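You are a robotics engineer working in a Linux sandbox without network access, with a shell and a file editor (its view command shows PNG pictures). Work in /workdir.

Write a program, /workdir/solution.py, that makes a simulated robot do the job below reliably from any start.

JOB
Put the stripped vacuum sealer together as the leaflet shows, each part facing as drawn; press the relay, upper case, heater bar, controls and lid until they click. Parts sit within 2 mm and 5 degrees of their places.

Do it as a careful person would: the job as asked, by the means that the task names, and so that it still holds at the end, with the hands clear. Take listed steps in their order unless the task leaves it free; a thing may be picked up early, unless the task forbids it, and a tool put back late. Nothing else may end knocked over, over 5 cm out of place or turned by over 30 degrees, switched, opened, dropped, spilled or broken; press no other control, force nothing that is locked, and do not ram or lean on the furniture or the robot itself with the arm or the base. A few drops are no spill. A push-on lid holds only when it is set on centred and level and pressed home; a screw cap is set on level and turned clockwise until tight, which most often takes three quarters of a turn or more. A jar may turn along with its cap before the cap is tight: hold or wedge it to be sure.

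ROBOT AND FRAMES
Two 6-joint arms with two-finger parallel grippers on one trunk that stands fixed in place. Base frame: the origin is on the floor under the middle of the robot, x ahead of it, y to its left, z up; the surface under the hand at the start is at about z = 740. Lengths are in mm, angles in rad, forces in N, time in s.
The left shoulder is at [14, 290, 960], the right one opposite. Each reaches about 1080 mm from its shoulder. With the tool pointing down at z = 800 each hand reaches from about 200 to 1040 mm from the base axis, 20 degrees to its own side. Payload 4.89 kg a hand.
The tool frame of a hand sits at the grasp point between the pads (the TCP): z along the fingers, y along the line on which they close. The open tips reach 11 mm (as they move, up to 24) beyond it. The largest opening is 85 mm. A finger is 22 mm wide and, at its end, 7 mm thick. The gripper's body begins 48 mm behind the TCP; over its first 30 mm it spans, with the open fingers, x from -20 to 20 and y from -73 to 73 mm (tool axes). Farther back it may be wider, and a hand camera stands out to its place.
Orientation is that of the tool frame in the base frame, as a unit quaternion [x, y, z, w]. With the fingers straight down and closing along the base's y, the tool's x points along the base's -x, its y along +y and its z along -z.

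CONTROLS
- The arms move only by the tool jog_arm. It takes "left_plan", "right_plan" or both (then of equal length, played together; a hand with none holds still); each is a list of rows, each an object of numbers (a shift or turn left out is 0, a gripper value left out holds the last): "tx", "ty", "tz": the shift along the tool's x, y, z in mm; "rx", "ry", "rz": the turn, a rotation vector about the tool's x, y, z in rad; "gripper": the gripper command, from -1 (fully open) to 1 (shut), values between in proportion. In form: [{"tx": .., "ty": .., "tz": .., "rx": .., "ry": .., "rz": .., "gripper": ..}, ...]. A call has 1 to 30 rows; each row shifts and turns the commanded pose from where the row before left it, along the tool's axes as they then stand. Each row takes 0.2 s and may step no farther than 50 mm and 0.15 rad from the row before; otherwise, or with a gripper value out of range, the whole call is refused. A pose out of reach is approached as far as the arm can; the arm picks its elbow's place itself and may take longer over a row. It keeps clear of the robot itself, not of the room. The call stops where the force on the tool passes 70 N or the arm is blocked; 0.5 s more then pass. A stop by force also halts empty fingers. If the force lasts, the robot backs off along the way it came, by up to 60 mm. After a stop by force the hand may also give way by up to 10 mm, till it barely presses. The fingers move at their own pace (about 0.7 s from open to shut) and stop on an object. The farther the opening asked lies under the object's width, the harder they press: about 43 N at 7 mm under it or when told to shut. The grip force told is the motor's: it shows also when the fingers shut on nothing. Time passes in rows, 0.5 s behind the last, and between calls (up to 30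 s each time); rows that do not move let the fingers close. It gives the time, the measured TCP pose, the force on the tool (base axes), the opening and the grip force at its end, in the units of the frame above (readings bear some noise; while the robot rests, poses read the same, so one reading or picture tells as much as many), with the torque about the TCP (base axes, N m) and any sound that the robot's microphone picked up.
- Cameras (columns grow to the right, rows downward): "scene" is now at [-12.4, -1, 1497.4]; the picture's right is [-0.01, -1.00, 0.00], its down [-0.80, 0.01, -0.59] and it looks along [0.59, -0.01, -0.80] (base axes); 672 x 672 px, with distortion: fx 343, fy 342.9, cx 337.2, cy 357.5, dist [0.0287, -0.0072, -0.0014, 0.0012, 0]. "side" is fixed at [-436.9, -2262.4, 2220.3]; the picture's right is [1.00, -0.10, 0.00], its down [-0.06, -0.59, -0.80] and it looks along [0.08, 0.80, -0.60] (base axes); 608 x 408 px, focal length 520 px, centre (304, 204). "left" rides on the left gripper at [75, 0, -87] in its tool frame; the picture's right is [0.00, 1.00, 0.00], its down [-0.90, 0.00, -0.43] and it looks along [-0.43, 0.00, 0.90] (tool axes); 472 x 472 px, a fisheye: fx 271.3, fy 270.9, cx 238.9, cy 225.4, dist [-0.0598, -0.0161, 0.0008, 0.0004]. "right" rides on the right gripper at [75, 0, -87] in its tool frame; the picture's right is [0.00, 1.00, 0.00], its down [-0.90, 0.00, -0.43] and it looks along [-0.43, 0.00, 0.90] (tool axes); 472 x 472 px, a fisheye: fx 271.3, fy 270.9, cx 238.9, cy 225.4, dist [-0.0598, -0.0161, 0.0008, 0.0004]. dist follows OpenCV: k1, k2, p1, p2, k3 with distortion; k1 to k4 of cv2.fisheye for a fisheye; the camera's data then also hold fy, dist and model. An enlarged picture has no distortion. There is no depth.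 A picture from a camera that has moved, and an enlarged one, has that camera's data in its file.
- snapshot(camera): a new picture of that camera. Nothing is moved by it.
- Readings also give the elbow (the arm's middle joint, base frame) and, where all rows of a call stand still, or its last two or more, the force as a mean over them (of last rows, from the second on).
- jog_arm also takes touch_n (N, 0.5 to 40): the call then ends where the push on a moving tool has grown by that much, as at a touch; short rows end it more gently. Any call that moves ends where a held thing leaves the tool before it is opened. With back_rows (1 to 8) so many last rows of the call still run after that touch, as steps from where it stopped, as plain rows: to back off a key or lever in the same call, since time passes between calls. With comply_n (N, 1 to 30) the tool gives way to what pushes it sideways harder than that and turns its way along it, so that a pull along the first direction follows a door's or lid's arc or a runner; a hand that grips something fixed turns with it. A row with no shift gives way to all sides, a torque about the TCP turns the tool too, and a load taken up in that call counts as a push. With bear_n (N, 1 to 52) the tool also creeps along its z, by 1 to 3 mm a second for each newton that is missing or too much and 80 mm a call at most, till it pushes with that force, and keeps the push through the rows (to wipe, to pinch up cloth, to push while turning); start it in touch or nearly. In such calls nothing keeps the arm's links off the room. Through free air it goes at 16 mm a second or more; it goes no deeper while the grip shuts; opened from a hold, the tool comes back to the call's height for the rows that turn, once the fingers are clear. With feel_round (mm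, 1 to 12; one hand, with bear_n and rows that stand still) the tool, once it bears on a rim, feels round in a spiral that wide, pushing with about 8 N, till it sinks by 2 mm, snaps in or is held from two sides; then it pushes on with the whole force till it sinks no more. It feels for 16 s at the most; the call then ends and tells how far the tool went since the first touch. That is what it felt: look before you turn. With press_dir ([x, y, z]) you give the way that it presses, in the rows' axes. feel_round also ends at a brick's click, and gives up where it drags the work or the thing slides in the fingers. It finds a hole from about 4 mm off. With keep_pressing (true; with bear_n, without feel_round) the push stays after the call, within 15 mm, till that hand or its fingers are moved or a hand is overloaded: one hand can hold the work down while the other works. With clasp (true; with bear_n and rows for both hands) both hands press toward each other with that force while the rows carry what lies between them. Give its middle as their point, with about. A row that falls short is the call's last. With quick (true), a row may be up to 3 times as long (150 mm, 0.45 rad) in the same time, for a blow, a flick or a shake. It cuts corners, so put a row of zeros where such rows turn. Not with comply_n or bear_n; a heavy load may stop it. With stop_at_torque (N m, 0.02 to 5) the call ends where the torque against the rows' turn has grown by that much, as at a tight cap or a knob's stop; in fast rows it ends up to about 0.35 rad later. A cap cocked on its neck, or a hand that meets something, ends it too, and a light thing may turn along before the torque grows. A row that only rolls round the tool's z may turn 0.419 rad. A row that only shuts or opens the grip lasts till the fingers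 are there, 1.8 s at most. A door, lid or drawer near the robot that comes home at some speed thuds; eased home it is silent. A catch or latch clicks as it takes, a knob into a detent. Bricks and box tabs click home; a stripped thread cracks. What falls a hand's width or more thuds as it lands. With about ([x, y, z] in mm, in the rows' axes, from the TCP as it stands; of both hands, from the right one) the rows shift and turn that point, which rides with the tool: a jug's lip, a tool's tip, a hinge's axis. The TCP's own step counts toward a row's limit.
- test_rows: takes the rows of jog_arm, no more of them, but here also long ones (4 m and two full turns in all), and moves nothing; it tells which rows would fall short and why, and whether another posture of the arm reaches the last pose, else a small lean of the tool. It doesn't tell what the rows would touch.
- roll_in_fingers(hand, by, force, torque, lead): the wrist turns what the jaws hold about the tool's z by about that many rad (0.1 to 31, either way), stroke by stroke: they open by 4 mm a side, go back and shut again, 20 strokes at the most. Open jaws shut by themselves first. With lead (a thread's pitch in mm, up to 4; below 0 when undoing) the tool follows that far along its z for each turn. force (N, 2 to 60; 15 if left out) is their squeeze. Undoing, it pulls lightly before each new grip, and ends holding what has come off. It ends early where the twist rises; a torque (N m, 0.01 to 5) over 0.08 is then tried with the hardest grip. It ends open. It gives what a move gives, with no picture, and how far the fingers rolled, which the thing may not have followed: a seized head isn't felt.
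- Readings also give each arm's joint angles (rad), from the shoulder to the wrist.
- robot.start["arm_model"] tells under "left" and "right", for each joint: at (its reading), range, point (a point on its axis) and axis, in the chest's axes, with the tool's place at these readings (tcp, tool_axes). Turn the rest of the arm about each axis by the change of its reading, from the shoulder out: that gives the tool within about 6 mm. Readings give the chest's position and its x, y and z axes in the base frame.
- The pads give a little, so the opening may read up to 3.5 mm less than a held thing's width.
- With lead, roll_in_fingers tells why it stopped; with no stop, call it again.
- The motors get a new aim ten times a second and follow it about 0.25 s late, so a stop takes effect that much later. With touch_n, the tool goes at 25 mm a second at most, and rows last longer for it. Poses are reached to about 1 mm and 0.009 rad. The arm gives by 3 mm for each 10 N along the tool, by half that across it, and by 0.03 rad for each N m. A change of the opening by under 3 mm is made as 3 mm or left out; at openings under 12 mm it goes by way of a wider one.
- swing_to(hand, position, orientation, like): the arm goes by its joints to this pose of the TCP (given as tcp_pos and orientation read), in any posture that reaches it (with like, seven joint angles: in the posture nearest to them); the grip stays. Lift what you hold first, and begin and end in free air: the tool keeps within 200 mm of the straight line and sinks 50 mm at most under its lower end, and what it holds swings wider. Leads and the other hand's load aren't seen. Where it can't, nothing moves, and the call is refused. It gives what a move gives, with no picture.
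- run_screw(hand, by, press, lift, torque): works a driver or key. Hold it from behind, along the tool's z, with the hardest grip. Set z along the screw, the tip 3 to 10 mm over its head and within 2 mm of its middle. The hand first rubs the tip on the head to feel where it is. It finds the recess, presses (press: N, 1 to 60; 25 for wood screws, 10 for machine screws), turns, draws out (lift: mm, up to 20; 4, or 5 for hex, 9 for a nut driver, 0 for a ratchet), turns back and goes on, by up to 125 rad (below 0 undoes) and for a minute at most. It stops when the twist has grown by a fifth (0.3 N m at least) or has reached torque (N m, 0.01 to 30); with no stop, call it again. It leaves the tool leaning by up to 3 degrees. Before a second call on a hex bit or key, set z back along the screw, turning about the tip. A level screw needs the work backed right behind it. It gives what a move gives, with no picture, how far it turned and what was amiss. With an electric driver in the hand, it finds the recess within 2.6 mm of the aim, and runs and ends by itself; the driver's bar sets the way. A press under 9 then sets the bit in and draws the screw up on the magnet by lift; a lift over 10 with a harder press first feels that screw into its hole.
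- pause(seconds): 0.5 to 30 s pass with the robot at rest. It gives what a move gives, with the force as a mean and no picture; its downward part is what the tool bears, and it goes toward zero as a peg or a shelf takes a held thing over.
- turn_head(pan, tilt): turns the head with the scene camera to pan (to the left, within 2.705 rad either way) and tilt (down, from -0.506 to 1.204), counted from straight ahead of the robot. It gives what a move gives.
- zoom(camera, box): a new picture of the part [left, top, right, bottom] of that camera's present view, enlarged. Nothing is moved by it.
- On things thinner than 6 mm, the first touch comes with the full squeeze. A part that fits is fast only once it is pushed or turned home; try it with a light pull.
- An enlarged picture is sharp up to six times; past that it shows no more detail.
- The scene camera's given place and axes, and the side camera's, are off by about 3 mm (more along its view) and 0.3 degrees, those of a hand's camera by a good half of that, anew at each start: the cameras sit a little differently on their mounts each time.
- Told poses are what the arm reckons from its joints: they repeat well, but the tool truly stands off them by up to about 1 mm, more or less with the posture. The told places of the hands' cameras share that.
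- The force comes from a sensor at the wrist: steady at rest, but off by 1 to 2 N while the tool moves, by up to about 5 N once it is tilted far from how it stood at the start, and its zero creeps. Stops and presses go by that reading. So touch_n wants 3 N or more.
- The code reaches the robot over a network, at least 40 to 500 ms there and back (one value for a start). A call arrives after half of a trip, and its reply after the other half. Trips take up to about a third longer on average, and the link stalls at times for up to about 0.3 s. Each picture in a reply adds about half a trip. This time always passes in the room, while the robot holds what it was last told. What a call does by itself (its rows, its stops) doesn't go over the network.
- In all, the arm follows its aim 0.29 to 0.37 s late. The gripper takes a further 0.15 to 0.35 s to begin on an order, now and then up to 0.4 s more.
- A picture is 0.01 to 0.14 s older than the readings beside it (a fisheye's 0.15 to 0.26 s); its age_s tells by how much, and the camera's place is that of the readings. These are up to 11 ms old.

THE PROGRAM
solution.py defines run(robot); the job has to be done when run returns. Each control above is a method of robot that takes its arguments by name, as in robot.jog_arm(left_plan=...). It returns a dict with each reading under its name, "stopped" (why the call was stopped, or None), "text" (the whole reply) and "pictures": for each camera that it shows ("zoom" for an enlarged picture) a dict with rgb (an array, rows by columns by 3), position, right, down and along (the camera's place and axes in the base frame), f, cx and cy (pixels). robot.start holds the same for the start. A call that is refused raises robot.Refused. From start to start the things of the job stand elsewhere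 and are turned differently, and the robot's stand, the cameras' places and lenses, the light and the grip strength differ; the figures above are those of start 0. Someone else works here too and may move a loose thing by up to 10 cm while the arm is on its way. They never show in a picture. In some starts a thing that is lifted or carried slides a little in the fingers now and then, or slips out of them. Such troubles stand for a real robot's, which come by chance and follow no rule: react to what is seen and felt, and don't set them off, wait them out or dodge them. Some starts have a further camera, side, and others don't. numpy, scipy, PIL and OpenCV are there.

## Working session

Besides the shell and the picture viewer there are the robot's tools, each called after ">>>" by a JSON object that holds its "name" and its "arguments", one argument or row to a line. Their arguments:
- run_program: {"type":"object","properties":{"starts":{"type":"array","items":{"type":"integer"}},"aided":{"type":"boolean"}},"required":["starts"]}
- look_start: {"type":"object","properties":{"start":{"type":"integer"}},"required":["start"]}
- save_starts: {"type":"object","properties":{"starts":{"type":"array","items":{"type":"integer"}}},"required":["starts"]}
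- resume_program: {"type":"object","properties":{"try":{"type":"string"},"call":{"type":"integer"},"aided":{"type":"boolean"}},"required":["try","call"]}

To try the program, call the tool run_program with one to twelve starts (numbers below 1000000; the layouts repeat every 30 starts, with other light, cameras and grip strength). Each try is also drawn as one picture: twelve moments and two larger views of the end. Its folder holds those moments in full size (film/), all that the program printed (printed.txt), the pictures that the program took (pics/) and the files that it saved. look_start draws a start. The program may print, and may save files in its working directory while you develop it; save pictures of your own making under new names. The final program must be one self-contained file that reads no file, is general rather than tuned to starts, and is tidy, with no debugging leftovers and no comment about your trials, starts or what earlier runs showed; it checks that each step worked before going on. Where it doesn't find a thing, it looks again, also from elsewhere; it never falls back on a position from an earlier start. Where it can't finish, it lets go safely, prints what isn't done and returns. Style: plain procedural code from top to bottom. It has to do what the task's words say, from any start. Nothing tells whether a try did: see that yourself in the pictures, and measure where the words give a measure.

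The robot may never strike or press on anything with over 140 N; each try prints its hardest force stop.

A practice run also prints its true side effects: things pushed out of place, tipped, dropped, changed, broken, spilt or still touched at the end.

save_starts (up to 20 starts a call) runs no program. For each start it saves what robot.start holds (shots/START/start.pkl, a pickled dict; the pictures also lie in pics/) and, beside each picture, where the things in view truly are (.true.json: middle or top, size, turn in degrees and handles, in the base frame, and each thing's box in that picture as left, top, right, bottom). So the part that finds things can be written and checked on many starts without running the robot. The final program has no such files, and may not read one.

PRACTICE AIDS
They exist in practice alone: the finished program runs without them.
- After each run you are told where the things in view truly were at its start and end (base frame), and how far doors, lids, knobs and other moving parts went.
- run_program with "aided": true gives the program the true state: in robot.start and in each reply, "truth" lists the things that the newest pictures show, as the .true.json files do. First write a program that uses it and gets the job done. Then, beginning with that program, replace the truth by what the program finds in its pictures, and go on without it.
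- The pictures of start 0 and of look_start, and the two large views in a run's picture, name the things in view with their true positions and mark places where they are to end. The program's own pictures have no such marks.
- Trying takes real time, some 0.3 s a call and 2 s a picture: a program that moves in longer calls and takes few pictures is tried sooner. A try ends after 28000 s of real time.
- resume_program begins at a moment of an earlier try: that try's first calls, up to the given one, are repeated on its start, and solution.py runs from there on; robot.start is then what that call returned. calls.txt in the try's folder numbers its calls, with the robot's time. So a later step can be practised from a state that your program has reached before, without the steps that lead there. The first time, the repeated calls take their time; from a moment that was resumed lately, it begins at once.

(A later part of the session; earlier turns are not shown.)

```bash
cd /workdir && cat src/a_geom.py src/b_parts.py
```

```text
from functools import lru_cache

import cv2
import numpy as np
from scipy.spatial.transform import Rotation

# ---------------------------------------------------------------- poses


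def spin(vector):
    return Rotation.from_rotvec(np.asarray(vector, float)).as_matrix()


def spin_of(matrix):
    return Rotation.from_matrix(matrix[:3, :3]).as_rotvec()


def pose(place=(0, 0, 0), axes=None):
    result = np.eye(4)
    result[:3, 3] = place
    if axes is not None:
        result[:3, :3] = axes
    return result


def flat(x, y, z, yaw=0.0):
    return pose((x, y, z), spin((0, 0, yaw)))


def carry(frame, points):
    return np.asarray(points, float) @ frame[:3, :3].T + frame[:3, 3]


def unit(vectors):
    return vectors / np.maximum(np.linalg.norm(vectors, axis=-1, keepdims=True), 1e-9)


def wrap(angle):
    return (angle + np.pi) % (2 * np.pi) - np.pi


inverse = np.linalg.inv
UP = np.array([0.0, 0, 1])

# ---------------------------------------------------------------- shapes
# A shape is a list of pieces. A piece has bounding planes (it hides what lies behind it), edges, or both.
# An edge is a row: its two ends, the normals of its two faces, and 1 where it shows as a crease.


def prism(rings, colour=None, drawn=True):
    """A convex solid through a stack of equally long, anticlockwise rings of points."""
    rings = np.asarray(rings, float)
    after = np.roll(rings, -1, 1)
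    count = rings.shape[1]
    sides = unit(np.cross(after[:-1] - rings[:-1] + after[1:] - rings[1:], rings[1:] - rings[:-1]))
    axis = unit(np.cross(rings[0, 1] - rings[0, 0], rings[0, 2] - rings[0, 1]))
    caps = np.tile(axis, (1, count, 1))
    layers = np.concatenate([-caps, sides, caps])
    around = np.concatenate([rings, after, layers[:-1], layers[1:]], -1).reshape(-1, 12)
    upward = np.concatenate([rings[:-1], rings[1:], np.roll(sides, 1, 1), sides], -1).reshape(-1, 12)
    edges = np.vstack([around, upward])
    edges = np.column_stack([edges, (edges[:, 6:9] * edges[:, 9:12]).sum(1) < 0.8])
    normals = np.vstack([sides.reshape(-1, 3), -axis, axis])
    anchors = np.vstack([rings[:-1].reshape(-1, 3), rings[0, 0], rings[-1, 0]])
    return dict(planes=np.column_stack([normals, (normals * anchors).sum(1)]), corners=rings.reshape(-1, 3),
                edges=edges if drawn else edges[:0], colour=colour)


def oblong(x, y, length, width, z, cut=0.0):
    a, b = length / 2, width / 2
    if not cut:
        return [(x + a, y - b, z), (x + a, y + b, z), (x - a, y + b, z), (x - a, y - b, z)]
    return [(x + u, y + v, z) for u, v in ((a, cut - b), (a, b - cut), (a - cut, b), (cut - a, b),
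                                           (-a, b - cut), (-a, cut - b), (cut - a, -b), (a - cut, -b))]


def block(x, y, length, width, low, high, colour=None, foot=0.0, head=0.0, cut=0.0, drawn=True):
    """An upright box, with chamfers round its foot and head and on its upright edges."""
    steps = ([(low, foot)] if foot else []) + [(low + foot, 0), (high - head, 0)] + ([(high, head)] if head else [])
    return prism([oblong(x, y, length - 2 * i, width - 2 * i, z, cut) for z, i in steps], colour, drawn)


def drum(x, y, steps, colour=None, lying=False):
    """A round solid through (height, radius) steps; a lying one has its axis along x, at (y, z) = (x, y)."""
    turns = np.arange(32) * np.pi / 16
    rings = np.array([np.column_stack([x + r * np.cos(turns), y + r * np.sin(turns), z + 0 * turns])
                      for z, r in steps])
    return prism(rings[..., [2, 0, 1]] if lying else rings, colour)


def lines(points, closed=True, normal=(0, 0, 1)):
    points = np.asarray(points, float)
    ends = np.column_stack([points, np.roll(points, -1, 0)])[:None if closed else -1]
    return dict(edges=np.column_stack([ends, np.tile([*normal, *normal, 1], (len(ends), 1))]))


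def circle(x, y, z, radius):
    turns = np.arange(16) * np.pi / 8
    return lines(np.column_stack([x + radius * np.cos(turns), y + radius * np.sin(turns), z + 0 * turns]))


def slab(x, y, length, width, low, high, holes, colour=None):
    """The hiding pieces of a plate with holes (x, y, length, width) right through it."""
    cuts = sorted({y - width / 2, y + width / 2} | {h[1] + s * h[3] / 2 for h in holes for s in (-1, 1)})
    pieces = []
    for near, far in zip(cuts, cuts[1:]):
        crossed = sorted(h for h in holes if abs((near + far) / 2 - h[1]) < h[3] / 2)
        ends = [x - length / 2] + [h[0] + s * h[2] / 2 for h in crossed for s in (-1, 1)] + [x + length / 2]
        pieces += [block((a + b) / 2, (near + far) / 2, b - a, far - near, low, high, colour, drawn=False)
                   for a, b in zip(ends[::2], ends[1::2])]
    return pieces


def recess(x, y, length, width, low, high):
    return [lines(oblong(x, y, length, width, z)) for z in (low, high)]


def hollow(x, y, length, width, inner_length, inner_width, low, high, colour=None, floor=None):
    """Four walls round a hole."""
    return ([dict(edges=block(x, y, length, width, low, high)['edges'])]
            + recess(x, y, inner_length, inner_width, low if floor is None else floor, high)
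            + slab(x, y, length, width, low, high, [(x, y, inner_length, inner_width)], colour))


def moved(piece, by):
    result = dict(piece, edges=piece['edges'] + np.r_[by, by, np.zeros(7)])
    if 'planes' in piece:
        normals = piece['planes'][:, :3]
        result.update(corners=piece['corners'] + by,
                      planes=np.column_stack([normals, piece['planes'][:, 3] + normals @ by]))
    return result


def shape(pieces):
    """Join the pieces and set points along their edges; those on long edges count for less."""
    solids = [p for p in pieces if 'planes' in p]
    edges = np.vstack([p['edges'] for p in pieces])
    lengths = np.linalg.norm(edges[:, 3:6] - edges[:, :3], axis=1)
    counts = np.maximum(np.round(lengths / np.clip(lengths / 8, 1.3, 5)), 1).astype(int)
    index = np.repeat(np.arange(len(edges)), counts)
    share = np.concatenate([(np.arange(n) + 0.5) / n for n in counts])
    rows = edges[index]
    corners = np.vstack([edges[:, :3], edges[:, 3:6]] + [p['corners'] for p in solids])
    return dict(edges=edges, index=index, share=share, solids=solids, corners=corners,
                points=rows[:, :3] + share[:, None] * (rows[:, 3:6] - rows[:, :3]),
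                ways=unit(rows[:, 3:6] - rows[:, :3]), faces=rows[:, 6:12].reshape(-1, 2, 3),
                crease=rows[:, 12] > 0, weight=np.minimum(lengths / 1.3, np.sqrt(12 / lengths)).clip(0, 1)[index],
                planes=np.vstack([p['planes'] for p in solids]),
                starts=np.cumsum([0] + [len(p['planes']) for p in solids[:-1]]),
                middle=(corners.min(0) + corners.max(0)) / 2, size=np.ptp(corners, axis=0))


def box_points(middle, size, spacing):
    steps = [np.linspace(-0.5, 0.5, int(extent / spacing) + 2) for extent in size]
    shares = np.stack(np.meshgrid(*steps), -1).reshape(-1, 3)
    return middle + size * shares[np.abs(shares).max(1) == 0.5]


def box_corners(model, frame, margin=0):
    return carry(frame, box_points(model['middle'], model['size'] + 2 * margin, 1e3))


def strike(model, origins, rays, swell=0.0):
    """How far each ray runs before it enters each solid of the model; infinite where it misses."""
    normals, offsets = model['planes'][:, :3], model['planes'][:, 3]
    rate = rays @ normals.T
    reach = (offsets + swell - origins @ normals.T) / np.where(np.abs(rate) < 1e-9, 1e-9, rate)
    enter = np.maximum(np.maximum.reduceat(np.where(rate <= -1e-9, reach, 0), model['starts'], 1), 0)
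    leave = np.minimum.reduceat(np.where(rate > -1e-9, reach, 1e9), model['starts'], 1)
    return np.where(leave > enter + 0.02, enter, np.inf)


def hidden(model, frame, points, eye):
    back = inverse(frame)
    points = carry(back, points)
    return np.isfinite(strike(model, points, unit(carry(back, eye) - points), -0.05)).any(1)


def in_sight(model, frame, eye, others=(), among=True):
    """The indices of the model's edge points that an eye sees, past the other (model, frame) pairs."""
    local = carry(inverse(frame), eye)
    facing = np.einsum('ijk,ik->ij', model['faces'], local - model['points']) > 0
    seen = np.flatnonzero(among & ((facing[:, 0] != facing[:, 1]) | (model['crease'] & facing.any(1))))
    for other, place in [(model, frame), *others]:
        seen = seen[~hidden(other, place, carry(frame, model['points'][seen]), eye)]
    return seen


# ---------------------------------------------------------------- fitting shapes to pictures
# A view holds a picture without distortion: image, f, centre and the camera's frame.

SCATTER = (np.arange(5000)[:, None] * 1.1127757 ** -np.arange(1.0, 7) + 0.5) % 1 - 0.5


def project(view, points):
    local = carry(inverse(view['frame']), points)
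    return view['f'] * local[..., :2] / np.maximum(local[..., 2:], 1) + view['centre']


def sample(image, pixels):
    grid = pixels.astype(np.float32).reshape(len(pixels), -1, 2)
    found = cv2.remap(image, grid, None, cv2.INTER_LINEAR, borderMode=cv2.BORDER_REPLICATE)
    return found.reshape(pixels.shape[:-1] + image.shape[2:])


def look_up(image, pixels):
    x, y = np.moveaxis(np.clip(np.round(pixels), 0, np.array(image.shape[1::-1]) - 1).astype(int), -1, 0)
    return image[y, x]


def within(view, pixels):
    return ((pixels > 4) & (pixels < np.array(view['image'].shape[1::-1]) - 5)).all(-1)


def edges_in(view, model, frame, others=()):
    """The visible edge points that lie within the picture: indices, places, pixels and pixel normals."""
    points = carry(frame, model['points'])
    pixels = project(view, points)
    seen = in_sight(model, frame, view['frame'][:3, 3], others, within(view, pixels))
    along = project(view, points[seen] + model['ways'][seen] @ frame[:3, :3].T) - pixels[seen]
    return seen, points[seen], pixels[seen], unit(along)[:, ::-1] * (1, -1)


def contrast(view, pixels, normals, reach):
    """How clear an edge there is, from 0 to 1, at each whole pixel across the given edge points."""
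    across = np.arange(-reach - 2, reach + 3)[None, :, None, None] * normals[:, None, None]
    along = np.array([-3, -1.5, 0, 1.5, 3])[None, None, :, None] * (normals[:, ::-1] * (1, -1))[:, None, None]
    profile = sample(view['image'], pixels[:, None, None] + across + along).mean(2)
    slope = np.linalg.norm(profile[:, 2:] - profile[:, :-2], axis=-1)
    before, here, after = slope[:, :-2], slope[:, 1:-1], slope[:, 2:]
    peak = (here >= before) & (here > after)
    offset = np.arange(-reach, reach + 1) + 0.5 * (after - before) / np.maximum(2 * here - before - after, 1e-6)
    return np.where(peak, here ** 2 / (here ** 2 + view['grain'] ** 2), 0), np.where(peak, offset, 0)


def match(view, pixels, normals, spread):
    """For each edge point, the offset of the likeliest edge in the picture and the trust in it."""
    clear, offset = contrast(view, pixels, normals, int(2.5 * spread) + 1)
    merit = clear * np.exp(-0.5 * (offset / spread) ** 2)
    best = (np.arange(len(pixels)), merit.argmax(1))
    return offset[best], merit[best]


def pull(view, points, normals, pivot):
    """How far each edge point moves across its edge, in pixels, for a shift in space and a turn about the pivot."""
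    local = carry(inverse(view['frame']), points)
    slope = np.column_stack([normals, -(normals * local[:, :2]).sum(1) / local[:, 2]])
    rows = (slope * view['f'] / local[:, 2:]) @ view['frame'][:3, :3].T
    return np.column_stack([rows, np.cross(points - pivot, rows)])


def nudge(frame, pivot, step):
    turn = spin(step[3:])
    return pose(pivot + step[:3] - turn @ pivot, turn) @ frame


def camera_frame(picture):
    return pose(picture['position'], spin(spin_of(np.column_stack([picture[k] for k in ('right', 'down', 'along')]))))


def make_view(picture, frame):
    image = cv2.GaussianBlur((picture['rgb'].astype(np.float32) + 8) ** 0.7, (0, 0), 0.8)
    slope = np.linalg.norm(cv2.blur(image[:, 2:] - image[:, :-2], (1, 7)), axis=-1)
    return dict(frame=frame, f=picture['f'], centre=np.array([picture['cx'], picture['cy']]) - 0.5,
                rgb=picture['rgb'], image=image, grain=3.5 * float(np.percentile(slope, 40)) + 0.1)


def pixel_size(view, point):
    return carry(inverse(view['frame']), point)[2] / view['f']


def fit(views, model, frame, doubt, spreads, others=(), axes=np.eye(3)):
    """Draw a pose onto the pictures' edges. Doubt is how far it may shift along and turn about the axes.
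    Gives the pose and the share of its edges that the pictures bear out."""
    first, merit = frame, 0.0
    basis = np.kron(np.eye(2), axes)
    stiffness = basis @ np.diag(np.asarray(doubt, float) ** -2) @ basis.T
    for spread in spreads:
        pivot = carry(frame, model['middle'])
        normal = stiffness.copy()
        drive = stiffness @ np.r_[carry(first, model['middle']) - pivot, spin_of(first @ inverse(frame))]
        merits, weights = [], []
        for view in views:
            seen, points, pixels, normals = edges_in(view, model, frame, others)
            if len(seen) < 4:
                continue
            size = pixel_size(view, points.mean(0))
            blur = max(spread / size, 1.1)
            offsets, trust = match(view, pixels, normals, blur)
            rows = pull(view, points, normals, pivot)
            weight = trust * model['weight'][seen] / blur ** 2
            normal += rows.T @ (rows * weight[:, None])
            drive += rows.T @ (weight * offsets)
            merits.append(trust)
            weights.append(model['weight'][seen])
        if not merits:
            return frame, 0.0
        merit = float(np.average(np.concatenate(merits), weights=np.concatenate(weights)))
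        frame = nudge(frame, pivot, np.linalg.solve(normal, drive))
    return frame, merit


def scan(views, model, frame, reach, leeway, others, axes):
    """Of many poses within reach (shifts along and turns about the axes), the few whose edges match best."""
    pivot = carry(frame, model['middle'])
    steps = 2 * SCATTER * reach @ np.kron(np.eye(2), axes).T
    scores = np.zeros(len(steps))
    for view in views:
        seen, points, pixels, normals = edges_in(view, model, frame, others)
        some = slice(None, None, len(seen) // 700 + 1)
        if len(seen) >= 4:
            offsets = np.round(pull(view, points[some], normals[some], pivot) @ steps.T).astype(int).clip(-120, 120)
            most, blur = np.abs(offsets).max() + 2, max(leeway / pixel_size(view, points.mean(0)), 0.8)
            clear = contrast(view, pixels[some], normals[some], most)[0]
            eased = np.max([np.roll(clear, k, 1) * np.exp(-0.5 * (k / blur) ** 2)
                            for k in range(-int(2.5 * blur), int(2.5 * blur) + 1)], 0)
            scores += model['weight'][seen][some] @ np.take_along_axis(eased, offsets + most, 1)
    corners, found = box_corners(model, np.eye(4)), []
    for step in steps[np.argsort(-scores * (1 - 0.02 * (SCATTER ** 2).sum(1)))[:150]]:
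        tried = nudge(frame, pivot, step)
        if len(found) < 3 and all(np.abs(carry(tried - other, corners)).max() > 3 * leeway for other in found):
            found.append(tried)
    return found


def refine(views, model, frame, reach, others=(), axes=np.eye(3)):
    """The pose within reach of a given one that the views bear out best, and the share of its edges that they show."""
    reach = np.asarray(reach, float)
    doubt = np.maximum(reach, 1e-4) / 2
    return max((fit(views, model, start, doubt, (0.6, 0.45, 0.35, 0.25, 0.2, 0.15, 0.12), others, axes)
                for start in scan(views, model, frame, reach, 0.45, others, axes)), key=lambda entry: entry[1])


# ---------------------------------------------------------------- the sealer's parts
# Each part has its origin in the middle of its foot. In a case, x runs to the right and y to the rear.

FLOOR, DECK, RIDGE = 6.0, 22.0, 42.0
POCKETS = [(-94, 40, 46, 36), (0, 40, 84, 28), (90, 40, 22, 18), (100, -25, 18, 18), (48, -25, 20, 15)]
RIDGE_HOLES = [(-30, 42, 44.8, 20.8)] + [(x, 42, 20.8, 14.8) for x in (32, 67, 102)]
DECK_HOLES = [(0, -55, 200.8, 10.8)] + [(s * x, y, a, b) for s in (-1, 1) for x, y, a, b in
                                        ((85, 7, 15, 7), (111, -30, 5.8, 12.8), (129, -30, 12.8, 24.8))]


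def lower_case():
    pieces = hollow(0, 0, 280, 132, 274.4, 126.4, 0, 20, 'dark', FLOOR) + [
        block(0, 0, 280, 132, 0, FLOOR, 'dark', drawn=False)]
    for x, y, length, width in POCKETS:
        pieces += [dict(edges=block(x, y, length + 6.8, width + 6.8, FLOOR, 12)['edges']),
                   lines(oblong(x, y, length + 3, width + 3, 12)),
                   *recess(x, y, length + 0.8, width + 0.8, FLOOR, 11),
                   *slab(x, y, length + 6.8, width + 6.8, FLOOR, 11.5, [(x, y, length + 2, width + 2)],
                         'white' if x == 48 else 'dark')]
    for s in (-1, 1):
        pieces += [drum(-52 + 42 * s, -25 + 11 * s, [(FLOOR, 4.8), (11, 4.8)], 'dark'),
                   drum(-52 + 42 * s, -25 + 11 * s, [(11, 2), (17, 2), (19, 0.6)], 'dark'),
                   drum(-52 + 42 * s, -25 - 11 * s, [(FLOOR, 3.8), (11, 3.8)], 'dark')]
        pieces += [prism([oblong(133 * s, y, a, a, z) for a, z in ((8, FLOOR), (8, 23), (3, 28))], 'dark')
                   for y in (-59, 59)]
    return pieces


def upper_case():
    outline = [(-66, 0), (-66, DECK), (15, DECK), (15, RIDGE), (66, RIDGE), (66, 0)]
    wide, narrow = (0, -21, 200.8, 36.8), (0, -21, 180.8, 16.8)
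    pieces = [block(0, 0, 280, 132, 0, DECK - 8, 'white', drawn=False), lines(oblong(0, 0, 280, 132, 0)),
              drum(-97, 42, [(RIDGE, 3), (51, 3), (52, 2)], 'white')]
    pieces += [lines([(140 * s, y, z) for y, z in outline], False, (0.7 * s, 0, 0.7)) for s in (-1, 1)]
    pieces += [lines([(-140, y, z), (140, y, z)], False) for y, z in outline[1:-1]]
    pieces += [edge for hole in RIDGE_HOLES for edge in recess(*hole, RIDGE - 6, RIDGE)]
    pieces += [edge for hole in DECK_HOLES for edge in recess(*hole, DECK - 8, DECK)]
    return (pieces + recess(*wide, DECK - 4, DECK) + recess(*narrow, DECK - 8, DECK - 4)
            + slab(0, 0, 280, 132, DECK - 8, DECK - 4, DECK_HOLES + [narrow], 'white')
            + slab(0, 0, 280, 132, DECK - 4, DECK, DECK_HOLES + [wide], 'white')
            + slab(0, 40.5, 280, 51, DECK, RIDGE, RIDGE_HOLES, 'white')
            + [block(0, 40.5, 280, 51, DECK, RIDGE - 6, 'white', drawn=False)])


def rounded(piece):
    """A piece with soft edges, of which only the outline shows."""
    return dict(piece, edges=piece['edges'] * np.r_[np.ones(12), 0])


def nipple(x, low):
    return drum(x, 0, [(low, 2.5), (34, 2.5), (35, 1.5)])


def both(make):
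    return make(-1) + make(1)


def lid():
    return [rounded(block(0, 0, 233.2, 56.2, 14.2, 25.4, 'dark', 1.7, 1.7, 1.7))] + both(lambda s: [
        rounded(block(85 * s, 33, 13.4, 14, 15.4, 22.4, 'dark', 0.8, 0.8, 0.8)),
        block(85 * s, 37.3, 14, 6, 0, 16.4, 'dark', 0.8), block(111 * s, 0.5, 5, 12, 0, 14.2, 'dark', 0.8)])


def key(colour):
    top = np.array(oblong(0, 0, 19.6, 13.6, 13.8))
    return [rounded(block(0, 0, 20, 14, 0, 14, colour, 1.2, 0.5, 0.6))] + [
        lines([start, end], False, unit(np.cross(end - start, UP))) for start, end in zip(top, np.roll(top, -1, 0))]


def gasket(squash=1.0):
    return hollow(0, 0, 199.4, 35.4 * squash, 186, 22 * squash, 0, 11.8, 'black')


SHAPES = {
    'lower case': lower_case(),
    'upper case': upper_case(),
    'valve': [block(0, 0, 22, 18, 0, 26.5, 'red', 1.2), block(0, 0, 22.2, 18.2, 11.5, 17, 'orange'), nipple(0, 26.5)],
    'pump': [block(0, 0, 84, 28, 0, 5, 'black', 1.2), block(27, 0, 30, 27.6, 5, 27, 'black', head=0.6),
             drum(0, 17.3, [(-38.6, 12.4), (12, 12.4)], 'metal', True), nipple(30, 27)],
    'transformer': [block(0, 0, 46, 36, 0, 8.5, 'black', 1.2), block(0, 0, 46, 17.6, 8.5, 38, 'dark'),
                    block(0, 0, 29.4, 35.6, 9, 33, 'yellow', 1.3, 1.3, 1.3)],
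    'pipe': [drum(0, 12, [(-30, 5), (30, 5)], 'teal', True)] + both(
        lambda s: [drum(30 * s, 0, [(0, 6.5), (17, 6.5)], 'teal')]),
    'filter': [drum(0, 0, [(0, 7.8), (1.2, 9), (20, 9)], 'cream')],
    'relay': [block(0, 0, 20, 15, 0, 20, 'purple', 1.2)],
    'board': [block(0, 0, 100, 36, 0, 1.6, 'green'), block(0, 0, 24, 24, 1.6, 16, 'green')] + both(lambda s: [
        circle(42 * s, 11 * s, 1.6, 2.5), drum(30 * s, -8 * s, [(1.6, 4), (12.6, 4)], 'black'),
        block(24 * s, 8 * s, 10, 6, 1.6, 2.4, 'black')]),
    'tray': [dict(edges=rounded(block(0, 0, 180, 16, 0, 14, None, 0.8, 0.7))['edges']),
             lines(oblong(0, 0, 173.2, 10.4, 13.4)),
             *slab(0, 0, 178.6, 14.6, 0.8, 13.5, [(0, 0, 174.8, 10.8)], 'sky'),
             block(0, 0, 178, 14, 0, 2, 'sky', drawn=False)],
    'heater': [block(0, 0, 200, 10, 0, 12, 'brown', 0.8), block(0, 0, 194, 2.8, 12, 12.1)],
    'gasket': gasket(),
    'knob': [drum(0, 0, [(0, 10.8), (1.2, 12), (14, 12)], 'metal')],
    'catch': [block(0, 0, 12, 24, 0, 18, 'grey', 1.2, 0.5, 0.5)],
    'display': [block(0, 0, 44, 20, 0, 14, 'black', 1.2), block(0, 0, 36, 14, 14, 14.1, 'wine')],
    'green key': key('green'),
    'orange key': key('orange'),
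    'blue key': key('blue'),
    'lid': lid(),
}
SYMMETRY = {'lower case': 1, 'upper case': 1, 'pump': 1, 'lid': 1, 'filter': 32, 'knob': 32}
PLAIN = ('relay', 'catch', 'filter', 'knob', 'green key', 'orange key', 'blue key')  # only a chamfer marks the foot
SAME_FROM_ABOVE = PLAIN + ('pipe',)  # whether they stand on their foot or on their head
MODELS = {kind: dict(shape(pieces), kind=kind, symmetry=SYMMETRY.get(kind, 2)) for kind, pieces in SHAPES.items()}
```

```bash
cd /workdir && cat src/d_hand.py src/f_pick.py
```

```text
# ---------------------------------------------------------------- the hand and arm
# The hand's shape is given in its tool frame.

SIDE = {'left': 1, 'right': -1}
TURN_STEP = np.radians(0.5)
BALL = unit(box_points(np.zeros(3), np.ones(3), 0.9))
PAD_WIDTH, PAD_LENGTH, PAD_THICK, PAD_CORNER = 21.8, 37.2, 6.62, 4.6


def tip(opening):
    """How far the fingertips reach beyond the TCP."""
    return np.sqrt(57.5 ** 2 - (opening / 2 - 5.6) ** 2) - 33.2


def hand_boxes(opening):
    """Pads, their backs, knuckles, links, palm, body and camera, each as (x, y, length, width, low, high)."""
    end, half = tip(opening), opening / 2
    finger = [(PAD_WIDTH, half, half + PAD_THICK, end - PAD_LENGTH, end),
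              (15, half + PAD_THICK, half + 13.5, end - 38, end - 8),
              (27, half + 3, half + 34, end - 55, end - 38), (38, 0.6 * half + 3, 70, -100, end - 55)]
    return ([(0, s * (inner + outer) / 2, length, outer - inner, low, high)
             for s in (-1, 1) for length, inner, outer, low, high in finger]
            + [(0, 0, 40, 60, -92, -48), (0, 0, 80, 80, -200, -74), (80, 0, 38, 30, -125, -83)])


@lru_cache(64)
def hand_model(opening):
    """The fingers, with those edges of the pads that the hand's camera sees."""
    x, end, root = PAD_WIDTH / 2, tip(opening), tip(opening) - PAD_LENGTH
    bend, rim = end - PAD_CORNER, end - 0.725 * PAD_CORNER
    pieces = [block(*box, drawn=False) for box in hand_boxes(opening)[:-2]]
    for s in (-1, 1):
        inner, layer, outer = s * (opening / 2 + np.array([0, 1.6, PAD_THICK]))
        pieces += [lines([(x, y, root), (x, y, bend)], False, (1, 0, 0)) for y in (inner, layer, outer)]
        pieces += 3 * [lines([(x, inner, z), (x, outer, z)], False, (1, 0, 0)) for z in (root, rim)]
        pieces += [lines([(x - PAD_CORNER, inner, end), (PAD_CORNER - x, inner, end)], False, (0, -s, 0)),
                   lines([(-x, inner, bend), (-x, inner, root)], False, (0, -s, 0))]
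    return shape(pieces)


@lru_cache(64)
def hand_points(opening):
    return np.vstack([box_points(np.array([x, y, (low + high) / 2]), np.array([length, width, high - low]),
                                 8 if high > 0 else 18) for x, y, length, width, low, high in hand_boxes(opening)])


def tool_pose(place, yaw, tilt=0.0):
    """A pose with the fingers down, closing along a level line; a positive tilt raises the camera's side."""
    return pose(place, spin((0, 0, yaw)) @ np.diag([-1.0, 1, -1]) @ spin((0, tilt, 0)))


def yaw_and_tilt(frame):
    return np.arctan2(-frame[0, 1], frame[1, 1]), np.arctan2(frame[2, 0], -frame[2, 2])


def wrist(hand, frame):
    """For a tool pose: the wrist's three joints, how far the arm is stretched, and the last joint's roll."""
    base = np.array([60, 420 * SIDE[hand], 960])
    outer = frame[:3, 3] - 242 * frame[:3, 2]
    out = (outer - base)[:2]
    heading = np.arctan2(out[1], out[0]) + SIDE[hand] * np.arcsin(133.3 / max(np.linalg.norm(out), 134))
    across = np.array([-np.sin(heading), np.cos(heading), 0])
    axis = unit(np.cross(frame[:3, 2], across))
    inner = outer - 100 * axis
    forearm = inner + 133.3 * SIDE[hand] * across
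    return dict(joints=np.array([outer, inner, forearm]), stretch=np.linalg.norm(forearm - base),
                roll=np.arctan2(-axis @ frame[:3, 1], -axis @ frame[:3, 0]))


def wrist_points(hand, frame):
    return (wrist(hand, frame)['joints'][:, None] + 75 * BALL).reshape(-1, 3)


def between(hand, start, end, pace, turn):
    """Evenly spaced poses up to the end pose; the yaw goes round the way that the wrist allows."""
    first, last = (np.r_[frame[:3, 3], yaw_and_tilt(frame), spin_of(inverse(tool_pose(0, *yaw_and_tilt(frame))) @ frame)]
                   for frame in (start, end))
    change = last - first
    change[3] += 2 * np.pi * np.round((wrist(hand, end)['roll'] - wrist(hand, start)['roll'] - change[3]) / (2 * np.pi))
    count = int(max(np.linalg.norm(change[:3]) / pace, (np.hypot(*change[3:5]) + np.linalg.norm(change[5:])) / turn)) + 1
    return [tool_pose(step[:3], *step[3:5]) @ pose(axes=spin(step[5:]))
            for step in np.linspace(first, first + change, count + 1)[1:]]


def rows_through(hand, start, frames, pace, turn):
    path = [start]
    for frame in frames:
        path += between(hand, path[-1], frame, pace, turn)
    return [dict(zip(('tx', 'ty', 'tz', 'rx', 'ry', 'rz'), map(float, np.r_[step[:3, 3], spin_of(step)])))
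            for step in (inverse(a) @ b for a, b in zip(path, path[1:]))]


# ---------------------------------------------------------------- moving and looking
# The job is a dict that holds the robot, its newest readings and all that has been found out.


class Hitch(Exception):
    """A step did not come off and has to be taken again."""


def here(job, hand):
    return pose(job['read'][hand + '_tcp_pos'], Rotation.from_quat(job['read'][hand + '_orientation']).as_matrix())


def aimed(job, hand):
    """The hand's pose, with the orientation that it was last given unless it has strayed from that."""
    now = here(job, hand)
    if np.linalg.norm(spin_of(job['aim'][hand].T @ now[:3, :3])) > 0.025:
        job['aim'][hand] = now[:3, :3]
    return pose(now[:3, 3], job['aim'][hand])


def width(job, hand):
    return job['read'][hand + '_width']


def borne(job, hand):
    """The weight on the resting hand."""
    return -job['robot'].pause(seconds=1.5)[hand + '_contact_force'][2]


def raised(frame, by):
    return flat(0, 0, by) @ frame


def jog(job, hand, rows, **options):
    """Play the rows; tells why they were stopped, if they were."""
    for first in range(0, len(rows), 30):
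        reply = job['robot'].jog_arm(**{hand + '_plan': rows[first:first + 30]}, **options)
        job['read'].update(reply)
        job['clicks'] += any(line.startswith('heard') and ('snap' in line or 'click' in line)
                             for line in reply['text'].splitlines())
        if reply['stopped']:
            return reply['stopped']
    return None


def finger_row(opening):
    return dict(gripper=float(np.clip(1 - opening / 42.5, -1, 1)))


def grip(job, hand, opening):
    jog(job, hand, [finger_row(opening)])


def move(job, hand, frames, opening=None, pace=45, settle=False, **options):
    rows = rows_through(hand, aimed(job, hand), frames, pace, 0.13)
    if opening is not None:
        rows[0].update(finger_row(opening))
    stopped = jog(job, hand, rows + [{}] * (2 * settle), **options)
    if not stopped:
        job['aim'][hand] = frames[-1][:3, :3]
    return stopped


def in_reach(job, hand, frames):
    rows = rows_through(hand, aimed(job, hand), frames, 90, 0.3)
    return 'fall short' not in job['robot'].test_rows(**{hand + '_plan': rows[:30]})['text']


def shift(job, hand, by, **options):
    """Go straight by whole millimetres, which is the step in which the arm settles."""
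    return move(job, hand, [pose(np.round(by)) @ aimed(job, hand)], **options)


def trim(job, hand, frame, point=(0, 0, 0), **options):
    """A small move to a pose in the arm's own steps, which brings a point of the tool frame nearest to its place."""
    now, start = here(job, hand), aimed(job, hand)
    turn = spin(np.round(spin_of(frame @ inverse(now)) / TURN_STEP) * TURN_STEP)
    by = carry(frame, point) - turn @ now[:3, :3] @ point - now[:3, 3]
    return move(job, hand, [pose(start[:3, 3] + np.round(by), turn @ start[:3, :3])], **options)


def lens_pixels(lens, camera, points):
    """Where points lie in a camera's whole, distorted picture."""
    local = carry(inverse(camera), points).reshape(-1, 1, 3)
    local[..., 2] = np.maximum(local[..., 2], 1)
    matrix = np.array([[lens['f'], 0, lens['cx']], [0, lens.get('fy', lens['f']), lens['cy']], [0, 0, 1]])
    model = cv2.fisheye if lens.get('model') == 'fisheye' else cv2
    bend = np.array(lens.get('dist', np.zeros(4)), float)
    return model.projectPoints(local, np.zeros(3), np.zeros(3), matrix, bend)[0][:, 0]


def enlarge(job, camera, middle, side):
    size = np.array(job['lens'][camera]['rgb'].shape[1::-1])
    side = int(np.clip(side, size.min() / 6 + 1, 0.72 * size.min()))
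    left, top = (int(n) for n in np.clip(middle - side / 2, 0, size - side))
    return job['robot'].zoom(camera=camera, box=[left, top, left + side, top + side])['pictures']['zoom']


def look(job, hand, points, margin):
    """An enlarged view from the hand's camera that takes in the points and a margin round them."""
    camera = here(job, hand) @ job['mount'][hand]
    spread = np.vstack([points + margin * way for way in np.array([(1, 0, 0), (-1, 0, 0), (0, 1, 0), (0, -1, 0)])])
    lens = job['lens'][hand]
    pixels = np.clip(lens_pixels(lens, camera, spread), 0, lens['rgb'].shape[1::-1])
    low, high = pixels.min(0), pixels.max(0)
    return make_view(enlarge(job, hand, (low + high) / 2, max(high - low)), camera)


def is_long(model):
    return model['size'][0] > 150


def is_broad(model):
    return bool(is_long(model) and model['size'][1] > 30)


def study(job, hand, model, frame, margin):
    """Enlarged views of a part: of all of it and, if it is long, of the end under the camera."""
    corners = box_corners(model, frame)
    nearest = np.argsort(np.linalg.norm(corners - (here(job, hand) @ job['mount'][hand])[:3, 3], axis=1))[:4]
    return [look(job, hand, corners, margin)] + ([look(job, hand, corners[nearest], 18)] if is_long(model) else [])


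def fingers(job, hand):
    return hand_model(width(job, hand)), here(job, hand)


def calibrate(job, hand):
    """Find where the hand's camera truly sits by looking at the pads, and its tint by looking at the table."""
    picture = job['lens'][hand] = job['robot'].snapshot(camera=hand)['pictures'][hand]
    job['mount'][hand] = told = inverse(here(job, hand)) @ camera_frame(picture)
    job['cast'][hand] = colour_cast(picture['rgb'][40:240, 100:-100])
    model, tool = fingers(job, hand)
    views = [look(job, hand, carry(tool, model['points'][s * model['points'][:, 1] > 0]), 5) for s in (-1, 1)]
    found, merit = refine(views, model, tool, (5, 5, 6, 0.004, 0.004, 0.004))
    if merit > 0.7:
        job['mount'][hand] = inverse(found) @ tool @ told
    return merit > 0.7


# ---------------------------------------------------------------- choosing a grasp
# A hold on an upright part: the place of the fingertips (x, y, z), their turn in quarters, and the width between them.
# A grasp: the tool's pose, the width, and how much less firm it is than the best.
# A plan is a dict: the hand, the tool's pose in the part's frame, the width, the opening, and what the grasp is for.

KEY_HOLDS = [(0, 0, 8, 0, 14), (0, 0, 8, 1, 20)]
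HOLDS = {
    'valve': [(0, 0, 15, 0, 18), (0, 0, 15, 1, 22)], 'pump': [(22, 0, 17, 0, 27.6)],
    'transformer': [(0, 0, 20, 1, 46), (0, 0, 17, 0, 35.6)], 'pipe': [(0, 0, 5, 0, 10)],
    'filter': [(0, 0, 9, n / 3, 18) for n in range(6)], 'relay': [(0, 0, 9, 0, 15), (0, 0, 9, 1, 20)],
    'board': [(0, 0, 6, 0, 24)], 'upper case': [(0, 40.5, 25, 0, 51)],
    'tray': [(0, 0, 7.5, 0, 16)], 'heater': [(0, 0, 6.5, 0, 10)], 'gasket': [(0, 0, 6, 0, 36)],
    'knob': [(0, 0, 4, n / 3, 24) for n in range(6)], 'catch': [(0, 0, 10, 0, 24), (0, 0, 10, 1, 12)],
    'display': [(0, 0, 8, 0, 20), (0, 0, 8, 1, 44)], 'green key': KEY_HOLDS, 'orange key': KEY_HOLDS,
    'blue key': KEY_HOLDS, 'lid': [(0, 0, 17, 0, 56)],
}


def upright(frame):
    return frame[2, 2] > 0.9


def heading(way):
    return np.arctan2(way[1], way[0])


def grasp_pose(tips, yaw, tilt, span):
    return tool_pose(tips, yaw, tilt) @ pose((0, 0, -tip(span)))


def level_ways(model, frame):
    """The level axes of a resting part, each way round, across which the fingers can span it."""
    axes = [k for k in range(3) if abs(frame[2, k]) < 0.5]
    return [s * unit(frame[:3, k] * (1, 1, 0)) for k, other in (axes, axes[::-1]) for s in (-1, 1)
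            if model['size'][other] < 74]


def centred_grasp(model, frame, tips, yaw, tilt):
    """A grasp that is centred on what lies between the pads, with the width of that."""
    tool = tool_pose(tips, yaw, tilt)
    x, y, _ = carry(inverse(tool) @ frame, model['points']).T
    y = y[np.abs(x) < PAD_WIDTH / 2]
    return tool @ pose((0, (y.min() + y.max()) / 2, -tip(np.ptp(y)))), round(np.ptp(y), 1), 0


def seating_grasps(kind, frame):
    return [(frame @ grasp_pose((x, y, z), (quarters + flip) * QUARTER, 0, span), span, 0)
            for x, y, z, quarters, span in HOLDS[kind] for flip in (0, 2)]


def turning_grasps(kind, frame):
    """Slanted grasps from which a quarter turn of the hand about its closing line stands the part up.
    Where there are none, the turn sets it on another side or on its flat end, from which there are."""
    model, grasps = MODELS[kind], []
    middle, ways = carry(frame, model['middle']), level_ways(model, frame)
    for way in [way for way in ways if way @ frame[:3, 2] > 0.7] or [
            way for way in ways if model['symmetry'] > 1 or way @ frame[:3, 0] < 0.7]:
        foot, low = (box_corners(model, frame) @ np.column_stack([way, UP])).min(0)
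        for yaw, tilt in ((heading(-way), -0.62), (heading(way), QUARTER - 0.62)):
            sine, cosine = abs(np.sin(tilt)), np.cos(tilt)
            out = max(foot + 1.2 + PAD_WIDTH / 2 * cosine - middle @ way, -6 * sine)
            up = max(low + 1.2 + PAD_WIDTH / 2 * sine - middle[2], -6 * cosine)
            grasps.append(centred_grasp(model, frame, middle + out * way + up * UP, yaw, tilt))
    return grasps


def fetching_grasps(kind, frame):
    """Any grasps, leaning and off-centre ones too, by which the part can be brought to a better place."""
    model = MODELS[kind]
    middle, low = carry(frame, model['middle']), box_corners(model, frame)[:, 2].min() + 1.5
    holds = seating_grasps(kind, frame) if upright(frame) else [
        centred_grasp(model, frame, middle - depth * UP, heading(way), 0)
        for way in level_ways(model, frame) for depth in (3, -1)]
    grasps, ends = [], [-0.43, 0.43] if is_long(model) and not is_broad(model) else []
    for tool, span, _ in holds:
        asides = [0, -8, 8] + [end * np.ptp(box_corners(model, frame) @ tool[:3, 0]) for end in ends]
        for tilt, aside in [(0, aside) for aside in asides] + [(tilt, 0) for tilt in (-0.4, 0.4, -0.7, 0.7)]:
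            x, y, z = carry(tool, (aside, 0, tip(span)))
            tips = (x, y, max(z - 3 * abs(tilt), low + PAD_WIDTH / 2 * abs(np.sin(tilt))))
            grasps.append((grasp_pose(tips, yaw_and_tilt(tool)[0], tilt, span), span,
                           10 * abs(tilt) + min(abs(aside), 15)))
    return grasps


def unease(job, hand, tool):
    """What speaks against a tool pose: strain, reaching across, and earlier mishaps near it."""
    mishaps = [(np.linalg.norm((frame - tool)[:2, 3]), np.trace(frame[:3, :3].T @ tool[:3, :3]) > 2.9)
               for other, frame in job['shunned'] if other == hand]
    return (max(strain(job, hand, tool), strain(job, hand, raised(tool, 70)))
< truncated lines 324-360 >
... 'lies so that it cannot be gripped')
    return min(found, key=lambda plan: plan['cost'])


# ---------------------------------------------------------------- taking parts up and putting them down

SQUEEZE = {'gasket': 6}
WEIGHT = {'pump': 1.3, 'transformer': 3.1, 'upper case': 3.3, 'lid': 1.5}


def lose(job, thing, why):
    if thing['strayed']:
        job['refuted'].append(middle_of(job, thing))
    else:
        thing['last'] = middle_of(job, thing)
    thing['pose'] = None
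    raise Hitch(f'the {thing["kind"]} {why}')


def misfit(job, thing, frame):
    """How far a part at a pose would sink into or float over what is under it."""
    model, known = MODELS[thing['kind']], known_shapes(job, thing)
    points = carry(frame, model['points'])
    gap = min(points[:, 2].min() - TABLE, *(true_gaps(other, place, points).min() for other, place in known))
    return max(-gap, min(gap, *(true_gaps(model, frame, carry(place, other['points'])).min() for other, place in known)))


def evidence(views, sheet, model, frame, merit, others):
    """How well a fitted pose explains the views: by its colours, and the more the more of its edges show."""
    edges = sum(model['weight'][edges_in(view, model, frame, others)[0]].sum() for view in views)
    colours = likeness(sheet, model, frame, stencil(model, frame, sheet['frame'][:3, 3], others), np.zeros((1, 3)))[1, 0]
    return max(merit - 0.3, 0.01) * edges ** 0.7 * colours


def ranked(job, thing, views, sheet, frames, others):
    """Fit poses of a part to two views, freely along the first one's line of sight: (rating, pose), the best first."""
    model, eye, fits = MODELS[thing['kind']], views[0]['frame'][:3, 3], []
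    for frame in frames:
        axes = Rotation.align_vectors([unit(carry(frame, model['middle']) - eye)], [-UP])[0].as_matrix()
        frame, merit = refine(views, model, frame, (2.5, 2.5, 18, 0.08, 0.08, 0.05), others, axes)
        likely = np.abs(frame[2, :3]).max() / max(misfit(job, thing, frame) / 2, 1) ** 0.5
        fits.append((likely * evidence(views, sheet, model, frame, merit, others), frame))
    return sorted(fits, key=lambda entry: -entry[0])


def triangulate(job, hand, thing, first, sheet, frames):
    """Look at a part whose height is unsure from a second place; gives the pose that both views bear out best."""
    model, before = MODELS[thing['kind']], fingers(job, hand)
    aside = min((pose(s * 45 * unit(before[1][:3, 1] * (1, 1, 0)) + 10 * UP) @ aimed(job, hand) for s in (-1, 1)),
                key=lambda tool: unease(job, hand, tool) + safe_height(job, hand, tool))
    travel(job, hand, [aside], settle=True)
    second = look(job, hand, box_corners(model, thing['pose']), 30)
    near_home = [home for seat in SEATS if seat['kind'] == thing['kind'] for home in homes(job, seat)[:1]
                 if gaps(model, home, middle_of(job, thing)) < 25]
    others = [before, fingers(job, hand), (job['built'], job['case']['pose'])]
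    distinct = [frame for n, frame in enumerate(frames) if not any(alike(model, frame, other, 4) for other in frames[:n])]
    return ranked(job, thing, [first, second], sheet, near_home + distinct[:10], others)[0][1]


def glance(job, hand, thing, reach, any_side):
    """Search for a thing with the hand's camera, within reach of where it is thought to lie.
    Gives the view, its chart, what else is in it and the finds."""
    model, middle = model_of(job, thing), middle_of(job, thing)
    others = [fingers(job, hand)] + ([] if thing is job['case'] else [(job['built'], job['case']['pose'])])
    view = look(job, hand, box_corners(model, thing['pose']), reach + 6)
    step = np.clip(model['size'][:2].min() / 8, 1.6, 2.6 if any_side and model['size'][1] < 50 else 4)
    cast = colour_cast(view['rgb'], job['cast'][hand], (0.12, 0.08))
    sheet = chart(view, cast, step / 1.6 / pixel_size(view, middle))
    places = grid(middle - reach, middle + reach, step, TABLE)
    if any_side:
        sheet = unexplained(sheet, known_shapes(job, thing))
        places = places[~hidden(*others[0], places, view['frame'][:3, 3])]
        return view, sheet, others, stray_sightings(job, view, sheet, thing, places, step, others)
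    rest = pose((-middle[0], -middle[1], -TABLE)) @ thing['pose']
    return view, sheet, others, sightings(view, sheet, model, [rest], places, step, others)


def locate(job, hand, thing, reach, any_side=False):
    """Find a thing's exact pose with the hand's camera."""
    model, middle, expected = model_of(job, thing), middle_of(job, thing), thing['pose']
    view, sheet, others, found = glance(job, hand, thing, reach, any_side)
    if not found or found[0][0] < (FAINTEST if any_side else 0.16):
        lose(job, thing, 'is not where it was seen')
    thing['pose'] = levelled(model, found[0][1])
    if np.abs(middle_of(job, thing) - middle)[:2].max() > 30:
        raise Hitch(f'the {thing["kind"]} lies elsewhere')
    if perched(job, thing):
        frame = triangulate(job, hand, thing, view, sheet, [expected, *(frame for _, frame in found)])
        thing['pose'] = frame if is_broad(model) else levelled(model, frame)
        return view
    views = study(job, hand, model, thing['pose'], 4)
    doubt = (7 if is_long(model) else 3, 3, 0, 0, 0, 8 / model['size'].max())
    fits = []
    for rating, frame in found[:6 if any_side else 3]:
        if rating > 0.55 * found[0][0] and not (any_side and overlaps(job, thing, frame)):
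            frame, merit = refine(views, model, frame, doubt, others, spin((0, 0, heading(frame[:3, 0]))))
            reversed_since = frame[:2, 2] @ expected[:2, 2] < -0.7
            fits.append((evidence(views, sheet, model, frame, merit, others) / (1 + 0.5 * reversed_since)
                         if any_side else merit, frame))
    thing['pose'] = max(fits, key=lambda entry: entry[0], default=found[0])[1]
    return views[0]


def overlook(job, spot, yaw):
    """Bring the hand that is best placed high over a spot; tells which hand it is."""
    _, hand, tool = min(((unease(job, hand, tool), hand, tool) for hand in SIDE for tool in (
        tool_pose(spot + 170 * UP, yaw + flip) for flip in (0, np.pi))), key=lambda option: option[0])
    hover(job, hand, raised(tool, max(safe_height(job, hand, tool) - tool[2, 3], 0)))
    return hand


def vantage(job, hand, thing, grasp):
    """A pose near a grasp from which the camera looks straight down on a part, or along a long part."""
    model, yaw = MODELS[thing['kind']], yaw_and_tilt(grasp)[0]
    top = np.r_[middle_of(job, thing)[:2], box_corners(model, thing['pose'])[:, 2].max()]
    if is_long(model) and upright(thing['pose']):
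        return tool_pose(grasp[:3, 3] + 110 * UP, yaw)
    tools = {turn: tool_pose(top + (55 + 0.2 * model['size'].max()) * UP, yaw + turn)
             @ pose(-job['mount'][hand][:3, 3] * (1, 1, 0)) for turn in np.arange(-6, 6) * np.pi / 6}
    if is_long(model):
        tools = {turn: tool_pose(top + 110 * UP, yaw + turn) for turn in (-QUARTER, QUARTER)}
    return tools[min(tools, key=lambda turn: unease(job, hand, tools[turn]) + 2 * abs(turn)
                     + crowding(job, carry(raised(tools[turn], -10), hand_points(70))))]


def examine(job, hand, thing, grasp):
    """Look at a part from near by, to know its place and which side is its foot.
    One that fell and may stand on its head is taken to do so: on its way round, it shows its foot."""
    model = MODELS[thing['kind']]
    hover(job, hand, vantage(job, hand, thing, grasp))
    view = locate(job, hand, thing, 45 if thing['strayed'] or model['size'][0] > 60 else 20, thing['strayed'])
    if perched(job, thing):
        return
    if thing['kind'] in PLAIN:
        aside = (middle_of(job, thing) - view['frame'][:3, 3]) * (1, 1, 0)
        if np.linalg.norm(aside) > 4:
            travel(job, hand, [pose(aside) @ aimed(job, hand)], settle=True)
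            view = locate(job, hand, thing, 8, thing['strayed'])
        thing['pose'] = foot_found(view, model, thing['pose'])
    thing['fell'] = thing['fell'] and upright(thing['pose']) and thing['kind'] in SAME_FROM_ABOVE
    if thing['fell']:
        thing['pose'] = thing['pose'] @ nudge(np.eye(4), model['middle'], np.r_[0, 0, 0, np.pi, 0, 0])


def gripped(job):
    """The held part's pose."""
    return here(job, job['load']['hand']) @ job['load']['held']


def close_on(job, thing, plan):
    """Grip a part and note how it sits in the fingers."""
    hand, tool, span, unsure = plan['hand'], thing['pose'] @ plan['hold'], plan['span'], perched(job, thing)
    hover(job, hand, raised(tool, 6 * unsure), plan['opening'], 40)
    if unsure:
        unloaded = borne(job, hand)
        move(job, hand, [raised(tool, -1)], pace=1, touch_n=4)
    grip(job, hand, max(span - SQUEEZE.get(thing['kind'], 10 + 8 * unsure), 0))
    if not -4.8 - 8 * unsure < width(job, hand) - span < 2.5 + 8 * unsure or width(job, hand) < 5:
        grip(job, hand, plan['opening'])
        if unsure:
            lose(job, thing, 'was not between the fingers')
        thing['strayed'] = True
        raise Hitch(f'the fingers missed the {thing["kind"]}')
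    model = shape(gasket(width(job, hand) / 36)) if thing['kind'] == 'gasket' else MODELS[thing['kind']]
    tool = here(job, hand)
    slip = inverse(tool) @ thing['pose'] @ plan['hold']
    squared = tool @ pose(slip[:3, 3] * (1, 0, 1), spin(spin_of(slip) * (0, 1, 0))) @ inverse(plan['hold'])
    frame, _ = refine(study(job, hand, model, squared, 4 + 8 * unsure), model, squared,
                      (3 + 3 * unsure, 0.8, 8 * unsure, 0, 0.3 * unsure, 0.012),
                      [fingers(job, hand), (job['built'], job['case']['pose'])], spin((0, 0, yaw_and_tilt(tool)[0])))
    job['load'] = dict(plan, thing=thing, model=model, held=inverse(tool) @ frame, width=width(job, hand))
    thing['pose'] = None
    if unsure:
        start = aimed(job, hand)
        travel(job, hand, [raised(start, 20)], pace=4)
        if borne(job, hand) - unloaded > WEIGHT.get(thing['kind'], 0.5) + 1.5:
            move(job, hand, [start], pace=2, touch_n=8)
            release(job, plan['opening'] - span)
            raise Hitch(f'something came up with the {thing["kind"]}')
        travel(job, hand, [raised(start, 60)], pace=10)


def push(job, thing, seat):
    """Push a part that the fingers do not get round, with their shut tips, to where there is more room."""
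    model, frame = MODELS[thing['kind']], thing['pose']
    corners, options = box_corners(model, frame), []
    turns = heading(frame[:3, np.abs(frame[2, :2]).argmin()]) + QUARTER * np.arange(4)
    for way in (np.array([np.cos(turn), np.sin(turn), 0]) for turn in turns):
        tips = np.r_[middle_of(job, thing)[:2], corners[:, 2].min() + 5] - (np.ptp(corners @ way) / 2 + 14) * way
        cost, hand, tool = min(((crowding(job, carry(tool, hand_points(0))) + unease(job, hand, tool), hand, tool)
                                for hand in SIDE for tool in (grasp_pose(tips, turn, 0, 0) for turn in turns)),
                               key=lambda option: option[0])
        for far in (18, 36, 54, 72):
            after = pose(far * way) @ frame
            cost += 5 + crowding(job, carry(raised(after, 5), model['points'][::4]), thing) / 3
            options.append((cost + sum(plan['cost'] for plan in plans(job, thing, after, seat, SIDE, True)[:1]),
                            hand, tool, (far + 5) * way))
    _, hand, tool, by = min(options, key=lambda option: option[0])
    hover(job, hand, tool, 0, 40)
    shift(job, hand, by, pace=2, touch_n=6)
    thing.update(pose=pose((here(job, hand) - tool)[:3, 3] - 5 * unit(by)) @ frame, strayed=True)
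    shift(job, hand, 45 * UP - 3 * unit(by))


def take(job, thing, seat):
    """Take up a part in the best way that is open; a way that fails is shunned from then on.
    After two vain grips the part is pushed aside, and after two more it is sought anew."""
    plan = best_plan(job, thing, seat, SIDE)
    hand, tool = plan['hand'], thing['pose'] @ plan['hold']
    try:
        if not thing.pop('known', False):
            examine(job, hand, thing, tool)
            plan = best_plan(job, thing, seat, [hand])
            tool = thing['pose'] @ plan['hold']
        job['grips'] += 1
        if job['grips'] % 6 == 0:
            lose(job, thing, 'could not be taken up')
        if job['grips'] % 6 == 3:
            push(job, thing, seat)
            raise Hitch(f'the {thing["kind"]} needed more room')
        close_on(job, thing, plan)
    except Hitch:
        job['shunned'].append((hand, tool))
        raise
    job.update(searches=0, grips=0)
    return plan


def release(job, room):
    load = job['load']
    load['thing']['pose'] = gripped(job)
    grip(job, load['hand'], load['span'] + room)
    job['load'] = None


def free_spots(job, model, near):
    """Places on the table with room round them for a part and the fingers, those near a point first."""
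    spots = grid((320, -450), (720, 450), 25, TABLE)
    turns = np.arange(16) * np.pi / 8
    ring = np.column_stack([np.cos(turns), np.sin(turns), 0 * turns])
    taken = sum((skyline(job, (spots[:, None] + radius * ring).reshape(-1, 3)) > TABLE).reshape(len(spots), -1).sum(1)
                * 60 / radius for radius in np.arange(10, model['size'].max() / 2 + 75, 15))
    chosen = []
    for spot in spots[np.argsort(taken + 0.01 * np.linalg.norm(spots - near, axis=1))]:
        if len(chosen) < 5 and all(np.linalg.norm(spot - other) > 90 for other in chosen):
            chosen.append(spot)
    return chosen


def put_down(job, seat, stand_up=False):
    """Set the held part on a free place from which it is easy to take again."""
    load = job['load']
    hand, thing, model = load['hand'], load['thing'], MODELS[load['thing']['kind']]
    axes = gripped(job)[:3, :3]
    if stand_up:
        tool = here(job, hand)
        axes = spin(tool[:3, 1] * -np.sign(yaw_and_tilt(tool)[1]) * QUARTER) @ axes
    rest = resting(model, spin_of(levelled(model, pose(axes=axes))))
    points = bulk(job, hand, None)
    options = []
    for spot in free_spots(job, model, (460, 180 * SIDE[hand], TABLE)) + thing['first']:
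        for yaw in np.arange(12) * np.pi / 6:
            frame = flat(*spot, yaw) @ rest
            tool = frame @ inverse(load['held'])
            options.append((crowding(job, carry(raised(tool, 1), points)) + unease(job, hand, tool), frame))
    options = sorted(options, key=lambda option: option[0])[:24]
    frame = min(options, key=lambda option: option[0] + sum(
        plan['cost'] for plan in plans(job, thing, option[1], seat, SIDE)[:1]))[1]
    tool = frame @ inverse(load['held'])
    hover(job, hand, raised(tool, 14), None, 16 * thing['strayed'])
    move(job, hand, [raised(tool, -12)], pace=1, touch_n=4)
    release(job, 14)
    thing['pose'] = pose(np.r_[middle_of(job, thing)[:2] - carry(frame, model['middle'])[:2], 0]) @ frame
    thing['known'] = np.abs(frame[2, :3]) @ model['size'] > 80
    shift(job, hand, 45 * UP)
```

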